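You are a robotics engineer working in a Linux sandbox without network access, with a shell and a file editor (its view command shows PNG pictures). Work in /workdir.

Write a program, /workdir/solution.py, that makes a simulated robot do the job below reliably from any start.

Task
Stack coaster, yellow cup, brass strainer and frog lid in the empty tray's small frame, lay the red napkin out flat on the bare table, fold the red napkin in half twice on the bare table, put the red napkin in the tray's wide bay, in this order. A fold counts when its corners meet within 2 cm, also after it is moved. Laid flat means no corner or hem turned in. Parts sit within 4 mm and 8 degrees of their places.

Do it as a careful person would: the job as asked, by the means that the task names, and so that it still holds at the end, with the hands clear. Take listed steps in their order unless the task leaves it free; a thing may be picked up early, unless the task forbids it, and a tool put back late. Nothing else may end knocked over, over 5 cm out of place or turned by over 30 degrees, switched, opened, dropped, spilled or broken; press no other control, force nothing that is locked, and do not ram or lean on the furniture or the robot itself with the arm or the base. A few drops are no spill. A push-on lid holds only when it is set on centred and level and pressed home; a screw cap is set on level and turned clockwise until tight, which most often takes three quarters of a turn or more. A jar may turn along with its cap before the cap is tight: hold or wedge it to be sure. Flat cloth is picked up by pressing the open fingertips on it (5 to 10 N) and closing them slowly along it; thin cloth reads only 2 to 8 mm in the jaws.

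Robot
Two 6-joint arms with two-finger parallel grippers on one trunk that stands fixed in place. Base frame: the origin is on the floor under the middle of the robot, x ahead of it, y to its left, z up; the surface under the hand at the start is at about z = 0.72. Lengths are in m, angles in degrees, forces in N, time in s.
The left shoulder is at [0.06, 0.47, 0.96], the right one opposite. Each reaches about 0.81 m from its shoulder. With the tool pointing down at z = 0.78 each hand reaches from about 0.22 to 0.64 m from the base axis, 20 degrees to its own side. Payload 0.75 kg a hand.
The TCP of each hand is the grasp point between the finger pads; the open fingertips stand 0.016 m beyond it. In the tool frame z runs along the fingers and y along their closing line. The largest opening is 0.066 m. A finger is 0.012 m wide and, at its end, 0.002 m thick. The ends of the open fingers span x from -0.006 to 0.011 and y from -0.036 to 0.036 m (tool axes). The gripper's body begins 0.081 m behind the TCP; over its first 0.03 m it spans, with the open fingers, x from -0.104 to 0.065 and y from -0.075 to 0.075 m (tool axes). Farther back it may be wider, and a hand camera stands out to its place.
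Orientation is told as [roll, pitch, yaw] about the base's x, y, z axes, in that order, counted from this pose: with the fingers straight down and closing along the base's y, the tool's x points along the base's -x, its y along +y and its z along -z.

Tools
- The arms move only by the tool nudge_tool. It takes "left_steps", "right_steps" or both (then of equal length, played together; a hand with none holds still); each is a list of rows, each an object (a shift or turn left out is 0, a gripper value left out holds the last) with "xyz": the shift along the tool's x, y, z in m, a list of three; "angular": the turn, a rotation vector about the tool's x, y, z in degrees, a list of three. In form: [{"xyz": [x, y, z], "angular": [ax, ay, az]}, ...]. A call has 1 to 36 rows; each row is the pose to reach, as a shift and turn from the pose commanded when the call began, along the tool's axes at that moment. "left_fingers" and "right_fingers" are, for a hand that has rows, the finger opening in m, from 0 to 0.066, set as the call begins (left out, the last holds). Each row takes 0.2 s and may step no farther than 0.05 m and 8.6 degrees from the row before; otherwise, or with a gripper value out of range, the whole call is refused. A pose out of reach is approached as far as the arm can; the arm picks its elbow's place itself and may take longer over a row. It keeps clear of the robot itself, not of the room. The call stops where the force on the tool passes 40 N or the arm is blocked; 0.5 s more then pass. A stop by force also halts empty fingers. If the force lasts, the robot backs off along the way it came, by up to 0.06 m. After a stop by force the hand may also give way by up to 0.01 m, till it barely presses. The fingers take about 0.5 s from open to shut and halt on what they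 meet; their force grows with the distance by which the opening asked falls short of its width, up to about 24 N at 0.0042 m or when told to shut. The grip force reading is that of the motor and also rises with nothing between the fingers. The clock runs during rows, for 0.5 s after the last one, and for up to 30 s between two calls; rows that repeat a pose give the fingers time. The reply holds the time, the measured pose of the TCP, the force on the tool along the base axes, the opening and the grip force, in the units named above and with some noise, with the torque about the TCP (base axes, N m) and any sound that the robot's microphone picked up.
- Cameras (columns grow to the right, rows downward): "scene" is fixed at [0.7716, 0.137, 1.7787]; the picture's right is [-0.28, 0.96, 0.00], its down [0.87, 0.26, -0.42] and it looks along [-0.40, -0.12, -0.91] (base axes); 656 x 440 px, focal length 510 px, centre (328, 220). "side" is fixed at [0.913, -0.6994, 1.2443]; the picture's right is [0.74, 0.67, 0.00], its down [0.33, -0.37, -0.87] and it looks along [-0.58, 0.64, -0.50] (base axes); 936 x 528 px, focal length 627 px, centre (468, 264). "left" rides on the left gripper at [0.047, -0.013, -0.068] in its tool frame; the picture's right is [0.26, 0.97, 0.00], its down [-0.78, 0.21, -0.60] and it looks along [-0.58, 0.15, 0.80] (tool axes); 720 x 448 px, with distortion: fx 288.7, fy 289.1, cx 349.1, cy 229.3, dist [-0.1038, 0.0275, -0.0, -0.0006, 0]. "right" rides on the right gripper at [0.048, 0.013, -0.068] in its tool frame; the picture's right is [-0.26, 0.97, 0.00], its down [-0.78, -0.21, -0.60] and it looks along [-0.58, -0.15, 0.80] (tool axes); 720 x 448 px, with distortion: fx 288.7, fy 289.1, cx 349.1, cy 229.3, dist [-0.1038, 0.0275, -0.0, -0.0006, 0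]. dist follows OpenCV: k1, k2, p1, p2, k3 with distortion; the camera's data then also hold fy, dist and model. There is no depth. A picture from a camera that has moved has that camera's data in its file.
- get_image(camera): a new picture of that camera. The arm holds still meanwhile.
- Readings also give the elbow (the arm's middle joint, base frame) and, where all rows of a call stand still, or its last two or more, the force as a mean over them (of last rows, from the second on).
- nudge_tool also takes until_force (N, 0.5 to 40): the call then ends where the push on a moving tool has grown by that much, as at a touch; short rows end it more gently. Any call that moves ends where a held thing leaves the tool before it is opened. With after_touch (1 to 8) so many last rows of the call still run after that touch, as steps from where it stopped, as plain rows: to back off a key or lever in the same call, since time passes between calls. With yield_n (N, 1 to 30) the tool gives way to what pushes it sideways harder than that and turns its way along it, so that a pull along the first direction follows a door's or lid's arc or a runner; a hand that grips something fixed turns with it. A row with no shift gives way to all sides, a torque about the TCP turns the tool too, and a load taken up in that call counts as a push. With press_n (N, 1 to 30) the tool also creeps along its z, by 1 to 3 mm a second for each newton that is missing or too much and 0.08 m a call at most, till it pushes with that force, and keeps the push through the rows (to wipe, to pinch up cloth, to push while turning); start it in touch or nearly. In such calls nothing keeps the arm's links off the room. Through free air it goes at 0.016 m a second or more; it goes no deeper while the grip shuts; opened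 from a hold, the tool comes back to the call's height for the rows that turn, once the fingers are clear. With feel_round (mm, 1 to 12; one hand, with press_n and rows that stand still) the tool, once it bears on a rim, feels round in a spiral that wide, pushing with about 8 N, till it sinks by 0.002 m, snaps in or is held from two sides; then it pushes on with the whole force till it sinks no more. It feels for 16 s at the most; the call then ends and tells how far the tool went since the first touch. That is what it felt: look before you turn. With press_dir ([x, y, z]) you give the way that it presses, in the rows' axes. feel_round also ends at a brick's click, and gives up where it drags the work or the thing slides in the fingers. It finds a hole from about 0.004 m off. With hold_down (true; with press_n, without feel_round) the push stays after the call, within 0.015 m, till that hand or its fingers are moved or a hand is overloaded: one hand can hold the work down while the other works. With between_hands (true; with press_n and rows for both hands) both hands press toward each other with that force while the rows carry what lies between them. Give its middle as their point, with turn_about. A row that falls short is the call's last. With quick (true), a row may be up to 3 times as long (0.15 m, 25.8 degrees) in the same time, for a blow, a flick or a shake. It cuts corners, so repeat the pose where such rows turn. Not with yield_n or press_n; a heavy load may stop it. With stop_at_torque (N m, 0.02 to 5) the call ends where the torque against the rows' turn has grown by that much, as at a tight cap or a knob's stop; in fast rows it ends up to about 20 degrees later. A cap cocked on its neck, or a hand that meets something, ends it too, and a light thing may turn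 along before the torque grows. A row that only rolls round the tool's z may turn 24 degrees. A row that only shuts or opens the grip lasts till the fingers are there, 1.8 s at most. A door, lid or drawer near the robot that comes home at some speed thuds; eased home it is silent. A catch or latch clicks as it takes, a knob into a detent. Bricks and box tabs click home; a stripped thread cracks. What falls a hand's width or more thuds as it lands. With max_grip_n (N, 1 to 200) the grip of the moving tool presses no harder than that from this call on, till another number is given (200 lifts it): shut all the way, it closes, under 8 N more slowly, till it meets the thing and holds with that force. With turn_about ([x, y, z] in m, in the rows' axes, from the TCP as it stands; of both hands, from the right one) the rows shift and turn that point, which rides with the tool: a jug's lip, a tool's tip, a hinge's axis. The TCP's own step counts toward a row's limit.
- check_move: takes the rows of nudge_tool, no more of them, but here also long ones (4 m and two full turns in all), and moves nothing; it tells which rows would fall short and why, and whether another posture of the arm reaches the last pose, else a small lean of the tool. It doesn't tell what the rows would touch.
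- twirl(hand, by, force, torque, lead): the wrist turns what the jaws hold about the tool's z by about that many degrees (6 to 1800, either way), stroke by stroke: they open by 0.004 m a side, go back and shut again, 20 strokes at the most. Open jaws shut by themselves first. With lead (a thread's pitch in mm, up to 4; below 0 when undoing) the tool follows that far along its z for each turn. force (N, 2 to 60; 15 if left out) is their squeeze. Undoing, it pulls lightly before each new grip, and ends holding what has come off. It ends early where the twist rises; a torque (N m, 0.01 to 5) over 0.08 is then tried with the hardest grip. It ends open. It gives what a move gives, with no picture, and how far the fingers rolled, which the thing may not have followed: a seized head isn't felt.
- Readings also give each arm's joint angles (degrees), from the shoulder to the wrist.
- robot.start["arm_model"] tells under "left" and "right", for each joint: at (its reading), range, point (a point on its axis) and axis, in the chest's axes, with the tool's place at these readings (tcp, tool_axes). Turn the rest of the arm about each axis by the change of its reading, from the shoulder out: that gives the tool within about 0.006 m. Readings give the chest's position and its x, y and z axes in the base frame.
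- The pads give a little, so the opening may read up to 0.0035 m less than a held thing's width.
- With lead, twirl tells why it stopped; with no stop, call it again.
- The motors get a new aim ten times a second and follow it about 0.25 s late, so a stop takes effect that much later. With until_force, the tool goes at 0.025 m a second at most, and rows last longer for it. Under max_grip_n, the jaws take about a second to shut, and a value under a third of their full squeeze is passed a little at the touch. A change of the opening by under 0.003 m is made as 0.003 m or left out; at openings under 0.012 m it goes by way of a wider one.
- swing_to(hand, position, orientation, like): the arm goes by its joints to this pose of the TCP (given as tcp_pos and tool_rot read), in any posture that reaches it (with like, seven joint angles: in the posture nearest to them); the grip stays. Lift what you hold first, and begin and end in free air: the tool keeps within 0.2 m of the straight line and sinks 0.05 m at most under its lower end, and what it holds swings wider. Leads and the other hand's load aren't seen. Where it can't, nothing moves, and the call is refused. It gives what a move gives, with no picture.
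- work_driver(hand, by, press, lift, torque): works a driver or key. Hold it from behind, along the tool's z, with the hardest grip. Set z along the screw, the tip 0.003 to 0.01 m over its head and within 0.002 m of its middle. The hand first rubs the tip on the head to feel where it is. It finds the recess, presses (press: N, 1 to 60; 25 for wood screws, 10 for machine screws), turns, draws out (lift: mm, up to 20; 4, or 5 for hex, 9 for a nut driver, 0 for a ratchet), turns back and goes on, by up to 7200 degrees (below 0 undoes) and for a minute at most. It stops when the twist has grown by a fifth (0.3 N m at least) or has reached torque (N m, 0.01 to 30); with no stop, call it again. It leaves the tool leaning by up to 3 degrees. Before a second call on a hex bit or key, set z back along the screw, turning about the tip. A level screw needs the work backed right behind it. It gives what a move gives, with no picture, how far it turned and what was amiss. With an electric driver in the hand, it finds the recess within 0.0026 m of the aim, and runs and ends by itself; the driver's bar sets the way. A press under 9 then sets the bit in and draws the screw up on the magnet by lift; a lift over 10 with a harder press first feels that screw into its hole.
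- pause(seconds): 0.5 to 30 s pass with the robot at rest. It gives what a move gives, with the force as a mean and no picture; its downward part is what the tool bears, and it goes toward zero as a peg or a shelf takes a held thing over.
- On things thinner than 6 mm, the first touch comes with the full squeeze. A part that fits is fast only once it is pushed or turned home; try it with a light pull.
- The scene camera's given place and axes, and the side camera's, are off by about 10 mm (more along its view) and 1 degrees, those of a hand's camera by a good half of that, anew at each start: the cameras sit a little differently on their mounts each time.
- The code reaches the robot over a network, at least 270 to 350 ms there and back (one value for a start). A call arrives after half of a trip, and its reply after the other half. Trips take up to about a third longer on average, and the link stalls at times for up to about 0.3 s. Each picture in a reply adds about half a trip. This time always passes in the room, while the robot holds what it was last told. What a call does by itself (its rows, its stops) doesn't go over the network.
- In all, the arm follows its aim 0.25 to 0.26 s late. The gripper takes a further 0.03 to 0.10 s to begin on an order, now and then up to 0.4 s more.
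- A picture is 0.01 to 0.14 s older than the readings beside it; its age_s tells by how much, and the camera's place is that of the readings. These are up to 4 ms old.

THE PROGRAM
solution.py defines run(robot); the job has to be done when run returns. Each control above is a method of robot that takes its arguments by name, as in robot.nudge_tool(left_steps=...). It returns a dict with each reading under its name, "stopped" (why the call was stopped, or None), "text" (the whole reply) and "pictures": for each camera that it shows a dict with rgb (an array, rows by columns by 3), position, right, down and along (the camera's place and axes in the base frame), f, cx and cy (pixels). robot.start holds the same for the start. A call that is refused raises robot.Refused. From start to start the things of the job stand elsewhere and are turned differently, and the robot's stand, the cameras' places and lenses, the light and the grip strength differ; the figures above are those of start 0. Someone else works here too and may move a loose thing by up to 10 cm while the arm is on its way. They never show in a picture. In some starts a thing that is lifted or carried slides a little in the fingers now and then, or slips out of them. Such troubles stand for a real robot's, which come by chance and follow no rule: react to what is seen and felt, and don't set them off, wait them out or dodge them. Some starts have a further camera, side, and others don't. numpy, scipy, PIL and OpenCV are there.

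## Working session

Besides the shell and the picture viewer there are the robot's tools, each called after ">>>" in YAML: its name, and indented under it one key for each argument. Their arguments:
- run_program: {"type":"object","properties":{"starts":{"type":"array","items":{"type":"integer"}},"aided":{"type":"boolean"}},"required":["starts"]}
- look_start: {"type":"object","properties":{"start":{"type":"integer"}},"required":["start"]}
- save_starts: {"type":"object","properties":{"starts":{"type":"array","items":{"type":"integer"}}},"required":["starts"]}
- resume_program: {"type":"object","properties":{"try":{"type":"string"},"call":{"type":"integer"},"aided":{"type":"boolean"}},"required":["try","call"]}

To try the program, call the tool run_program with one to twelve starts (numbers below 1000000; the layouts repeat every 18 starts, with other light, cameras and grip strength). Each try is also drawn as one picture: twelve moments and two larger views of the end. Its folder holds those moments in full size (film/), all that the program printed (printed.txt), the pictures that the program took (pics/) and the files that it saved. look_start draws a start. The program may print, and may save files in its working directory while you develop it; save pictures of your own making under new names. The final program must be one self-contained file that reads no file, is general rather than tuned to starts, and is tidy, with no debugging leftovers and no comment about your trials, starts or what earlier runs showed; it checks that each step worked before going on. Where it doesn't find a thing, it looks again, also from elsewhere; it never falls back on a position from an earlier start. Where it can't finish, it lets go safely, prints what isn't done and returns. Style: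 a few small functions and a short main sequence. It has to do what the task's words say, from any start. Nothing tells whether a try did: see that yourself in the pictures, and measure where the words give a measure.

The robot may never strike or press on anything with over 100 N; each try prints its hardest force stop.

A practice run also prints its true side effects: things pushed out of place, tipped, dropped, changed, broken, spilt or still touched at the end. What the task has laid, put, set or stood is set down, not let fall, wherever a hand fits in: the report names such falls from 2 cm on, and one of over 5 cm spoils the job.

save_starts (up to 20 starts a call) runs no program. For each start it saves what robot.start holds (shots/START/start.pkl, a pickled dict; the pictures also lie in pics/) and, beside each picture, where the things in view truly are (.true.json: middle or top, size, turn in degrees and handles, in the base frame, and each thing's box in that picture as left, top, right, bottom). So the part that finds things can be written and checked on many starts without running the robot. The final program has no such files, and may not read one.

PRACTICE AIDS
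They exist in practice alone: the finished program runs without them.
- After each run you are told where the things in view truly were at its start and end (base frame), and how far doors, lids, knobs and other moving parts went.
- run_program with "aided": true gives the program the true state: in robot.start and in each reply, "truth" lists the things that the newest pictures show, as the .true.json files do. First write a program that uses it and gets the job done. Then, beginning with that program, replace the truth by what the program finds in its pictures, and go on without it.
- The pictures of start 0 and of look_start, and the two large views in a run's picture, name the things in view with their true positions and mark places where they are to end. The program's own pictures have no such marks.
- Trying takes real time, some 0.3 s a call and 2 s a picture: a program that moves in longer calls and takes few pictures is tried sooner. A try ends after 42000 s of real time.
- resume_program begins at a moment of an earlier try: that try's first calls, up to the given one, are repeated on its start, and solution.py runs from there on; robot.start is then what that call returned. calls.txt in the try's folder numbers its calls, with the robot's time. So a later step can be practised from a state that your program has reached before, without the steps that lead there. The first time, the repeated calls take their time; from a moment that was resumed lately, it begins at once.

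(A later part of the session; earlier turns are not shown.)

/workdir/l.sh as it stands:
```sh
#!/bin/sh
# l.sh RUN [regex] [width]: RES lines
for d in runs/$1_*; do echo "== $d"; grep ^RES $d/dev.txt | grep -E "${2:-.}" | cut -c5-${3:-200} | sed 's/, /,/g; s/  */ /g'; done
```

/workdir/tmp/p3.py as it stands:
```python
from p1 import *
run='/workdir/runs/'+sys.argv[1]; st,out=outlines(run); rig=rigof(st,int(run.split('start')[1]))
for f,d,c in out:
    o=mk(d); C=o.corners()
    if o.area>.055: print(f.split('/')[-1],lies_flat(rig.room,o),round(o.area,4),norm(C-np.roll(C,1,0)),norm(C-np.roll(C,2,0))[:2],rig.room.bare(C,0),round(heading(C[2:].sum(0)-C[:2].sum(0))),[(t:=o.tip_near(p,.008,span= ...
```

```bash
cd /workdir; cat > tmp/sec.py <<'E'
import sys,re
# sec.py RUN_start 'from regex' n 'to regex' : compact call log
L=open(f'/workdir/runs/{sys.argv[1]}/dev.txt').read().split('\n'); i=[k for k,l in enumerate(L) if re.match(r'RES +'+sys.argv[2],l)][int(sys.argv[3])]
for l in L[i+1:]:
    l=re.sub(r"'press_dir': \[.*?\]",'',l); l=re.sub(r"\['(left|right)_mean.*",'',l); l=re.sub(r'(\d\.\d{3})\d+(?=[,\]}])',r'\1',l).replace(', ',',').replace('0.','.')
    if not l.startswith('   ease') and ' pic ' not in l: print(l[:230],end='\n' if not l.startswith('   miss l') else '')
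    if re.match(r'RES +'+sys.argv[4],l): break
E
python3 tmp/sec.py 216_start176 sweep 0 spread; python3 tmp/sec.py 216_start183 close 0 spread;  python3 tmp/sec.py 216_start180 sweep 0 spread; ./l.sh 216 'state stacked' | paste - - 
```

```text
#181 t=341.4 rt=502 4 {} l:[.335,.116,.774][-1.3,-35.9,-1.0] F[3.7,-8.0,-7.1] w.0036 r:[.401,.027,.766][1.8,-25.5,9.9] F[7.8,1.9,-5.8] w.002  
   miss l [-1.4  2.6 -6.1]   miss r [ -3.1  -2.8 -12.9]
#182 t=345.1 rt=515 27 {} l:[.378,.200,.902][.1,-12.2,-43.6] F[.9,.9,-.2] w.0023 r:[.384,-.047,.905][1.8,-11.3,44.5] F[-.4,-.3,-.3] w.0 stopped in row 12 (right hand): the held thing left the tool; the commanded pose is now the me
   miss l [-254.6    1.6 -134.2]   miss r [-25.1   -.6 -129.8]
#183 t=349.3 rt=528 16 {} l:[.626,.205,1.019][-2.0,-53.7,-42.6] F[-1.7,2.6,-.1] w.0023 r:[.633,-.05,1.019][3.2,-54.2,42.8] F[-4.4,-2.4,1.2] w.0  
   miss l [ 2.4  1.8 -9.1]   miss r [ 2.2  2.7 -7.6]
#184 t=355.6 rt=548 27 {} l:[.313,.198,.771][.5,-9.7,-44.1] F[2.1,-1.7,3.8] w.0023 r:[.313,-.046,.771][1.0,-7.8,44.5] F[1.0,1.2,2.2] w.0  
#185 t=356.6 rt=551 1 {} l:[.302,.197,.758][.6,-9.7,-44.0] F[1.0,-1.9,3.9] w.0023 r:[.303,-.047,.757][1.0,-7.8,44.6] F[.5,.6,3.5] w.0  
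   miss l [ 3.6  .7 -3.1]   miss r [-.1  1.2 -3.5]
#186 t=357.8 rt=557 2 {} l:[.297,.197,.743][.8,-9.7,-44.0] F[2.0,-.6,13.1] w.0023 r:[.293,-.047,.738][.6,-7.7,44.5] F[1.8,.9,2.1] w.0  
   miss l [8.2 .4 .8]   miss r [-.2  1.2 -3.5]
RES  spread [25.  49. 204. 115.] [201. 247.] [5,28,1,1] (.33,.755) .121 [.002,.0]
#164 t=336.4 rt=506 12 {'max_grip_n': 200,'left_fingers': .057,'right_fingers': .057} l:[.373,.043,.771][-.8,-34.8,18.3] F[-3.5,8.8,2.9] w.0571 r:[.483,-.032,.766][2.8,-33.3,98.7] F[-3.3,-2.7,3.2] w.0571  
   miss l [-1.5 -2.7  1.3]   miss r [ .8 -1.1 -1.5]
#165 t=337.6 rt=507 2 {} l:[.378,.047,.755][-.7,-34.9,18.7] F[-3.3,6.8,4.2] w.0571 r:[.483,-.029,.755][3.2,-34.0,98.8] F[-11.4,-8.5,3.4] w.0571  
   miss l [2.7 1.5 1.3]   miss r [.4 1.8 2.7]
#166 t=338.7 rt=507 1 {} l:[.375,.045,.754][-.9,-34.9,18.8] F[-3.6,9.5,3.5] w.0571  
   miss l [-.4 -1.1 -.8]#167 t=34.5 rt=510 5 {} l:[.375,.045,.740][-.5,-35.0,18.1] F[-4.5,6.7,4.4] w.0571 r:[.483,-.031,.739][3.1,-33.6,98.2] F[3.3,2.6,2.6] w.0571  
   miss l [-.2 -.4  .1]   miss r [ .5 -.6  .6]
#168 t=341.9 rt=513 3 {'press_n': 6,} l:[.375,.045,.737][-.6,-35.3,18.0] F[-9.0,13.7,13.7] w.0575  
RES  pressed l [3,2,1] .0
#169 t=343.8 rt=519 2 {'press_n': 6,,'left_fingers': .0} l:[.375,.043,.738][-.5,-35.5,17.9] F[-7.1,9.6,9.6] w.002  
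#170 t=345.2 rt=523 3 {'press_n': 6,} r:[.483,-.031,.737][3.6,-34.0,97.4] F[-8.2,-6.9,11.0] w.0571  
RES  pressed r [3,2,-1] .4
#171 t=346.9 rt=529 2 {'press_n': 6,,'right_fingers': .0} r:[.479,-.025,.737][3.1,-34.2,98.7] F[-8.1,-5.8,1.6] w.0017  
RES  sweep True [('l',.002,'hd17 t35>17',[-1,0,-2],[[16,-1,-17]]),('r',.001,'hd-259 t35>101',[-6,2,-1],[[19,2,-7]])]
#173 t=349.1 rt=537 4 {} l:[.376,.047,.769][-.2,-35.1,18.0] F[5.3,-1.2,-6.6] w.002 r:[.476,-.028,.765][3.7,-33.5,98.2] F[12.3,11.7,-6.8] w.0017  
   miss l [ .4  4.3 -8.3]   miss r [ -3.3  -2.8 -11.9]
#174 t=354.2 rt=554 27 {} l:[.379,.115,.917][-3.8,-16.3,-49.2] F[-.1,-.8,3.0] w.002 r:[.378,-.015,.921][2.2,-15.0,47.2] F[.4,2.9,1.7] w.0017 stopped in row 21 (left hand): the arm was blocked; the commanded pose is now the measure
   miss l [-288.9  -64.2 -118. ]   miss r [-292.    56.2 -113. ]
#175 t=356.3 rt=561 18 {} l:[.425,.116,.957][-2.3,-22.4,-5.2] F[3.3,-3.7,1.5] w.002 r:[.420,-.015,.958][1.6,-21.4,48.3] F[1.6,3.6,2.2] w.0017 stopped in row 7 (left hand): the arm was blocked; the commanded pose is now the measure
   miss l [-242.2  -63.9  -78. ]   miss r [-248.7   56.6  -74.6]
#176 t=36.1 rt=574 15 {} l:[.633,.127,1.020][-4.2,-54.1,-46.8] F[-12.1,-7.2,-1.8] w.002 r:[.624,-.019,1.006][2.5,-6.0,46.4] F[-12.0,2.4,-.8] w.0017  
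   miss l [-29.4 -56.8  -9. ]   miss r [-36.6  51.4 -15.9]
#177 t=366.9 rt=596 27 {} l:[.362,.178,.783][-.4,-9.5,-44.1] F[-.9,.0,-.5] w.002 r:[.362,-.073,.778][-1.5,-7.2,43.7] F[1.7,1.5,-.1] w.0 stopped in row 27 (right hand): the held thing left the tool; the commanded pose is now the me
   miss l [2.9  .4 22.6]   miss r [19.5 -3.7 16.7]
#178 t=368.3 rt=600 2 {} l:[.339,.178,.763][.0,-9.4,-44.1] F[.2,-1.0,2.4] w.002 r:[.338,-.069,.762][-1.3,-7.9,43.8] F[2.6,3.9,.5] w.0  
   miss l [-2.4  .4  2.1]   miss r [-4.5  .1  .7]
#179 t=369.5 rt=604 2 {} l:[.330,.179,.745][.0,-9.5,-44.0] F[1.1,.4,4.4] w.002 r:[.330,-.070,.747][-1.3,-8.1,43.7] F[.3,1.4,3.0] w.0  
   miss l [-1.5  1.6  3.1]   miss r [-2.4 -.4  4.8]
RES  spread [247.  66. 206. 252.] [198. 266.] [3,22,0,5] (.55,.756) .121 [.002,.0]
#164 t=315.8 rt=442 4 {} l:[.306,.021,.766][.8,-27.6,17.3] F[3.7,-1.4,-6.1] w.0016 r:[.426,-.094,.769][.4,-12.2,87.5] F[-.1,.2,-5.4] w.0016  
   miss l [ -2.2   4.9 -11.7]   miss r [-2.7 -3.  -9.8]
#165 t=322.1 rt=464 27 {} l:[.473,.119,1.029][-4.4,-32.3,-4.3] F[1.9,-2.2,-3.7] w.0016 r:[.468,-.133,1.034][3.7,-34.6,4.6] F[.2,.7,-4.9] w.0016  
#166 t=324.9 rt=473 9 {} l:[.631,.127,1.033][-7.3,-55.2,-37.3] F[-11.1,5.2,-1.3] w.0016 r:[.625,-.145,1.036][6.2,-56.6,37.3] F[-1.5,-4.3,-1.8] w.0016  
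   miss l [-.1  4.9 -.4]   miss r [-3.9  .7  1.1]
#167 t=331.3 rt=495 27 {} l:[.313,.113,.782][-2.5,-9.9,-4.9] F[.7,-1.1,4.8] w.0016 r:[.309,-.128,.782][2.3,-12.1,41.1] F[1.4,2.0,3.9] w.0016  
#168 t=332.4 rt=498 1 {} l:[.302,.112,.769][-2.3,-9.9,-4.7] F[1.0,-.5,3.0] w.0016 r:[.299,-.128,.768][2.2,-12.1,41.1] F[1.8,1.5,2.4] w.0016  
   miss l [-.6 -1.5  5.4]   miss r [1.  2.4 4.8]
#169 t=333.8 rt=503 3 {} l:[.293,.112,.750][-1.8,-9.9,-4.8] F[.6,-1.9,2.1] w.0016 r:[.289,-.129,.749][2.0,-12.0,4.9] F[1.6,1.5,3.7] w.0016  
   miss l [-.4 -1.8  5.1]   miss r [.9 1.8 4.9]
RES  spread [26. 266. 263. 274.] [385. 367.] [6,22,12,4] (.9,.742) .121 [.001,.001]
== runs/216_start174	state stacked 209
== runs/216_start175	state stacked 127
== runs/216_start176	state stacked 144
== runs/216_start177	state stacked 131
== runs/216_start178	state stacked 184
== runs/216_start179	state stacked 133
== runs/216_start180	state stacked 136
== runs/216_start181	state stacked 171
== runs/216_start182	state stacked 184
== runs/216_start183	state stacked 135
== runs/216_start184	state stacked 160
== runs/216_start185	state stacked 162
```

```bash
cd /workdir; cat tmp/ov.py | head -20; ./l.sh 216 '^RES +(heap|hem|tow)' 110 | awk '/==/{n=0} n++<5'; python3 tmp/ov.py 216 '174 175 176 177 178 179 180 181 182 183 184 185' '2' 370
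```

```text
import sys,glob,re,json,cv2
import numpy as np
# ov.py RUN 'starts' 'overview indices' [size] [event]: rectified scene pictures at log events (x up, y left)
run,starts,which=sys.argv[1:4]; S=int(sys.argv[4]) if len(sys.argv)>4 else 180; ev=sys.argv[5] if len(sys.argv)>5 else 'overview'; rows=[]
for s in starts.split():
    d=f'runs/{run}_start{s}'; L=open(d+'/dev.txt').read().split('\n'); F=sorted([f for f in glob.glob(d+'/pics/*.png') if '/000_' not in f],key=lambda f:int(f.split('/')[-1].split('_')[0]))
    pl=[i for i,l in enumerate(L) if re.match(r'#\d+ pic',l)]; F=F[-len(pl):]; C=[(i,f) for i,f in zip(pl,F) if 'scene' in f]
    E=[i for i,l in enumerate(L) if re.match(r'RES +'+ev,l)]; row=[]
    for w in map(int,which.split()):
        if w>=len(E) or -w>len(E): row.append(np.zeros((S,S,3),np.uint8)); continue
        f=C[sum(i<E[w] for i,_ in C)-1][1]; im=cv2.imread(f); c=json.load(open(f[:-4]+'.json'))
        def rect(m,r,n):
            x,y=np.meshgrid(np.linspace(r,-r,n)+m[0],np.linspace(r,-r,n)+m[1],indexing='ij'); p=np.dstack([x,y,0*x+.723])-c['position']; z=p@c['along']
            return cv2.remap(im,(c['cx']+c['f']*(p@c['right'])/z).astype('f'),(c['cy']+c['f']*(p@c['down'])/z).astype('f'),cv2.INTER_CUBIC),x,y
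        t,x,y=rect([.43,-.05],.4,200); t=t.astype(float)+3; red=(np.log(t[...,2]/t[...,1])-np.log(t[...,1]/t[...,0])>.5).astype('uint8'); n,lab,st,_=cv2.connectedComponentsWithStats(red); k=lab==1+np.argmax(st[1:,4])
        t=rect([(x[k].max()+x[k].min())/2,(y[k].max()+y[k].min())/2],.19,S)[0]; t=(np.clip(t/max(np.percentile(t,99),1),0,1)**.9*255).astype('uint8'); cv2.putText(t,f'{s}:'+f.split('/')[-1][:3],(2,11),0,.38,(255,0,0)); row.append(t)
    rows.append(np.hstack(row))
if len(which.split())<3:
    k=1500//rows[0].shape[1]; rows+=[0*rows[0]]*(-len(rows)%k); rows=[np.hstack(rows[i:i+k]) for i in range(0,len(rows),k)]
cv2.imwrite('tmp/v.png',np.vstack(rows))
== runs/216_start174
heap [[168,86,1],[12,-51,8],[206,-94,1],[219,130,4]] (0.49,0.763)
 hem [(1,5),(2,6)] [[168,86],[12,-51],[206,-94],[219,130]]
 tow [565,33] [-69,-40] [[552,183],[391,42],[509,-50],[633,179]]
 hem [(1,3),(2,4)] [[168,86],[7,-55],[125,-147],[249,82]]
== runs/216_start175
heap [[152,132,0],[38,27,1],[150,-73,1],[233,108,8]] (0.36,0.766)
 hem [(1,3),(2,4)] [[152,131],[38,26],[150,-74],[233,107]]
== runs/216_start176
heap [[146,106,1],[29,46,1],[110,-65,1],[227,127,7]] (0.3,0.77)
 hem [(1,2),(2,3)] [[146,105],[29,45],[110,-66],[227,126]]
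 hem [(0,4),(1,28)] [[242,207],[1,138],[50,135],[248,92]]
 tow [308,193] [0,-120] [[448,254],[290,82],[331,94],[513,163]]
== runs/216_start177
heap [[70,71,1],[9,-45,2],[208,-94,1],[214,116,10]] (0.43,0.768)
 hem [(1,4),(2,6)] [[70,75],[9,-41],[208,-90],[214,120]]
 tow [515,-10] [-35,-20] [[403,123],[342,6],[496,-67],[544,168]]
 hem [(1,4),(2,4)] [[70,75],[9,-42],[163,-115],[211,120]]
== runs/216_start178
heap [[90,177,5],[12,17,1],[148,-84,1],[177,127,1]] (0.43,0.756)
 hem [(1,2),(2,4)] [[90,175],[12,15],[148,-86],[177,125]]
== runs/216_start179
heap [[103,143,3],[2,-3,1],[122,-118,1],[162,102,1]] (0.4,0.759)
 hem [(1,2),(2,4)] [[103,143],[2,-3],[122,-118],[162,102]]
 hem [(1,6),(2,13)] [[248,144],[-14,124],[-10,-143],[240,-131]]
== runs/216_start180
heap [[89,154,4],[-1,20,2],[139,-94,1],[234,132,9]] (0.5,0.751)
 hem [(1,2),(2,3)] [[89,153],[-1,19],[139,-95],[234,131]]
 tow [415,-45] [0,-17] [[496,28],[490,22],[475,36],[473,38]]
== runs/216_start181
heap [[83,130,1],[-31,42,1],[185,-90,1],[211,113,9]] (0.48,0.76)
 hem [(1,5),(2,4)] [[83,130],[-31,42],[185,-90],[211,113]]
 tow [299,52] [20,35] [[373,143],[275,98],[470,-81],[501,125]]
 hem [(1,6),(2,2)] [[83,131],[-15,86],[180,-93],[211,113]]
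== runs/216_start182
heap [[130,162,6],[14,41,1],[141,-97,1],[229,104,4]] (0.4,0.762)
 hem [(1,5),(2,2)] [[130,165],[14,44],[141,-94],[229,107]]
== runs/216_start183
heap [[104,110,3],[25,-18,1],[159,-99,1],[219,65,10]] (0.41,0.768)
 hem [(1,4),(2,3)] [[104,109],[25,-19],[159,-100],[219,64]]
 hem [(0,2),(1,7)] [[233,154],[-29,126],[39,98],[142,-81]]
 tow [337,166] [100,-173] [[493,179],[399,6],[475,-9],[601,-46]]
== runs/216_start184
heap [[95,134,4],[12,-19,1],[146,-119,1],[159,97,1]] (0.41,0.758)
 hem [(1,3),(2,4)] [[95,134],[12,-19],[146,-119],[159,97]]
 hem [(0,2),(1,12)] [[262,135],[-2,120],[-21,-127],[244,-136]]
 tow [380,-53] [0,-21] [[468,19],[432,-11],[435,-50],[454,16]]
== runs/216_start185
heap [[77,154,2],[-5,54,1],[156,-90,1],[198,133,3]] (0.45,0.759)
 hem [(1,22),(2,5)] [[77,158],[-5,58],[156,-86],[198,137]]
 hem [(1,12),(2,9)] [[247,136],[-1,122],[-12,-123],[260,-83]]
 hem [(1,10),(2,9)] [[209,95],[-6,130],[-23,-112],[250,-75]]
```

View /workdir/tmp/v.png

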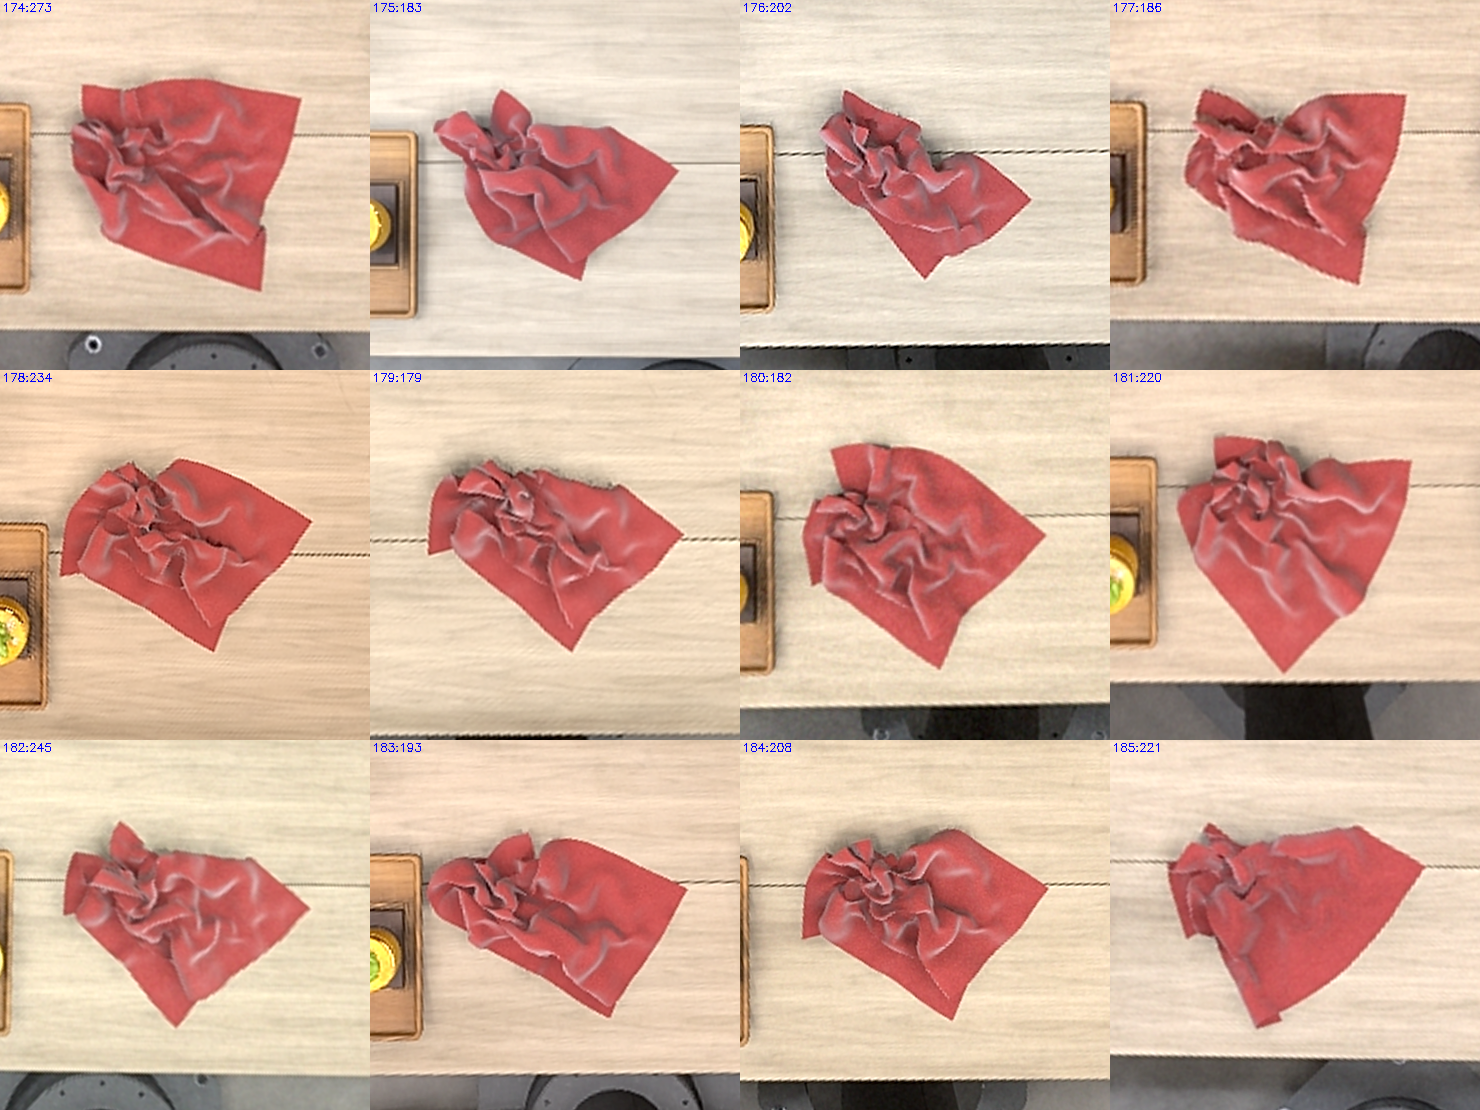

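```bash
cd /workdir; (cd tmp; for s in 174 179 184; do python3 p3.py 216_start$s | head -3; done); ./l.sh 216 '^RES +(hem|tow|close|STRAIN)' 130 | awk '/174/,/175/' | head -14;  python3 tmp/ov.py 216 '174 175 177 178 179 180 181 182 184' '3 4' 250
```

```text
315_scene.png False 0.0654 [0.272 0.242 0.25  0.266] [0.356 0.372] False 5 [41, 52, 96, 82] -0.005
316_scene.png False 0.0654 [0.272 0.242 0.25  0.266] [0.356 0.372] False 5 [42, 52, 96, 76] -0.005
327_scene.png False 0.0574 [0.272 0.269 0.156 0.261] [0.348 0.322] False -21 [73, 125, 89, 84] -0.005
207_scene.png False 0.0638 [0.264 0.259 0.247 0.272] [0.355 0.381] True 4 [38, 39, 96, 82] 0.062
233_scene.png True 0.0683 [0.257 0.255 0.265 0.27 ] [0.36  0.379] True 5 [37, 61, 96, 91] 0.071
235_scene.png False 0.0668 [0.264 0.256 0.259 0.269] [0.359 0.382] True 0 [None, 37, 88, 82] 0.029
252_scene.png True 0.0671 [0.245 0.26  0.265 0.261] [0.358 0.371] True -4 [114, 82, 89, 95] 0.025
== runs/216_start174
 hem [(1,5),(2,6)] [[168,86],[12,-51],[206,-94],[219,130]]
 tow [565,33] [-69,-40] [[552,183],[391,42],[509,-50],[633,179]]
 hem [(1,3),(2,4)] [[168,86],[7,-55],[125,-147],[249,82]]
 close [('l',1,[-2,1,2],40),('r',2,[-4,-2,2],101)]
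 hem [(0,8),(1,8)] [[239,153],[-31,120],[-22,-128],[241,-118]]
 hem [(2,12),(3,7)] [[239,153],[-31,120],[-22,-128],[241,-118]]
 tow [591,1] [-104,-60] [[629,136],[369,236],[343,-1],[502,-94]]
 hem [(0,8),(1,5)] [[245,39],[-15,139],[-43,-98],[118,-191]]
 tow [587,125] [-35,20] [[594,164],[366,240],[347,-2],[514,-91]]
 hem [(2,100),(3,8)] [[210,67],[-18,143],[-37,-99],[130,-188]]
 tow [376,-23] [35,20] [[608,165],[363,240],[336,-15],[514,-76]]
 hem [(0,8),(1,6)] [[224,68],[-21,143],[-46,-112],[130,-173]]
== runs/216_start175
```

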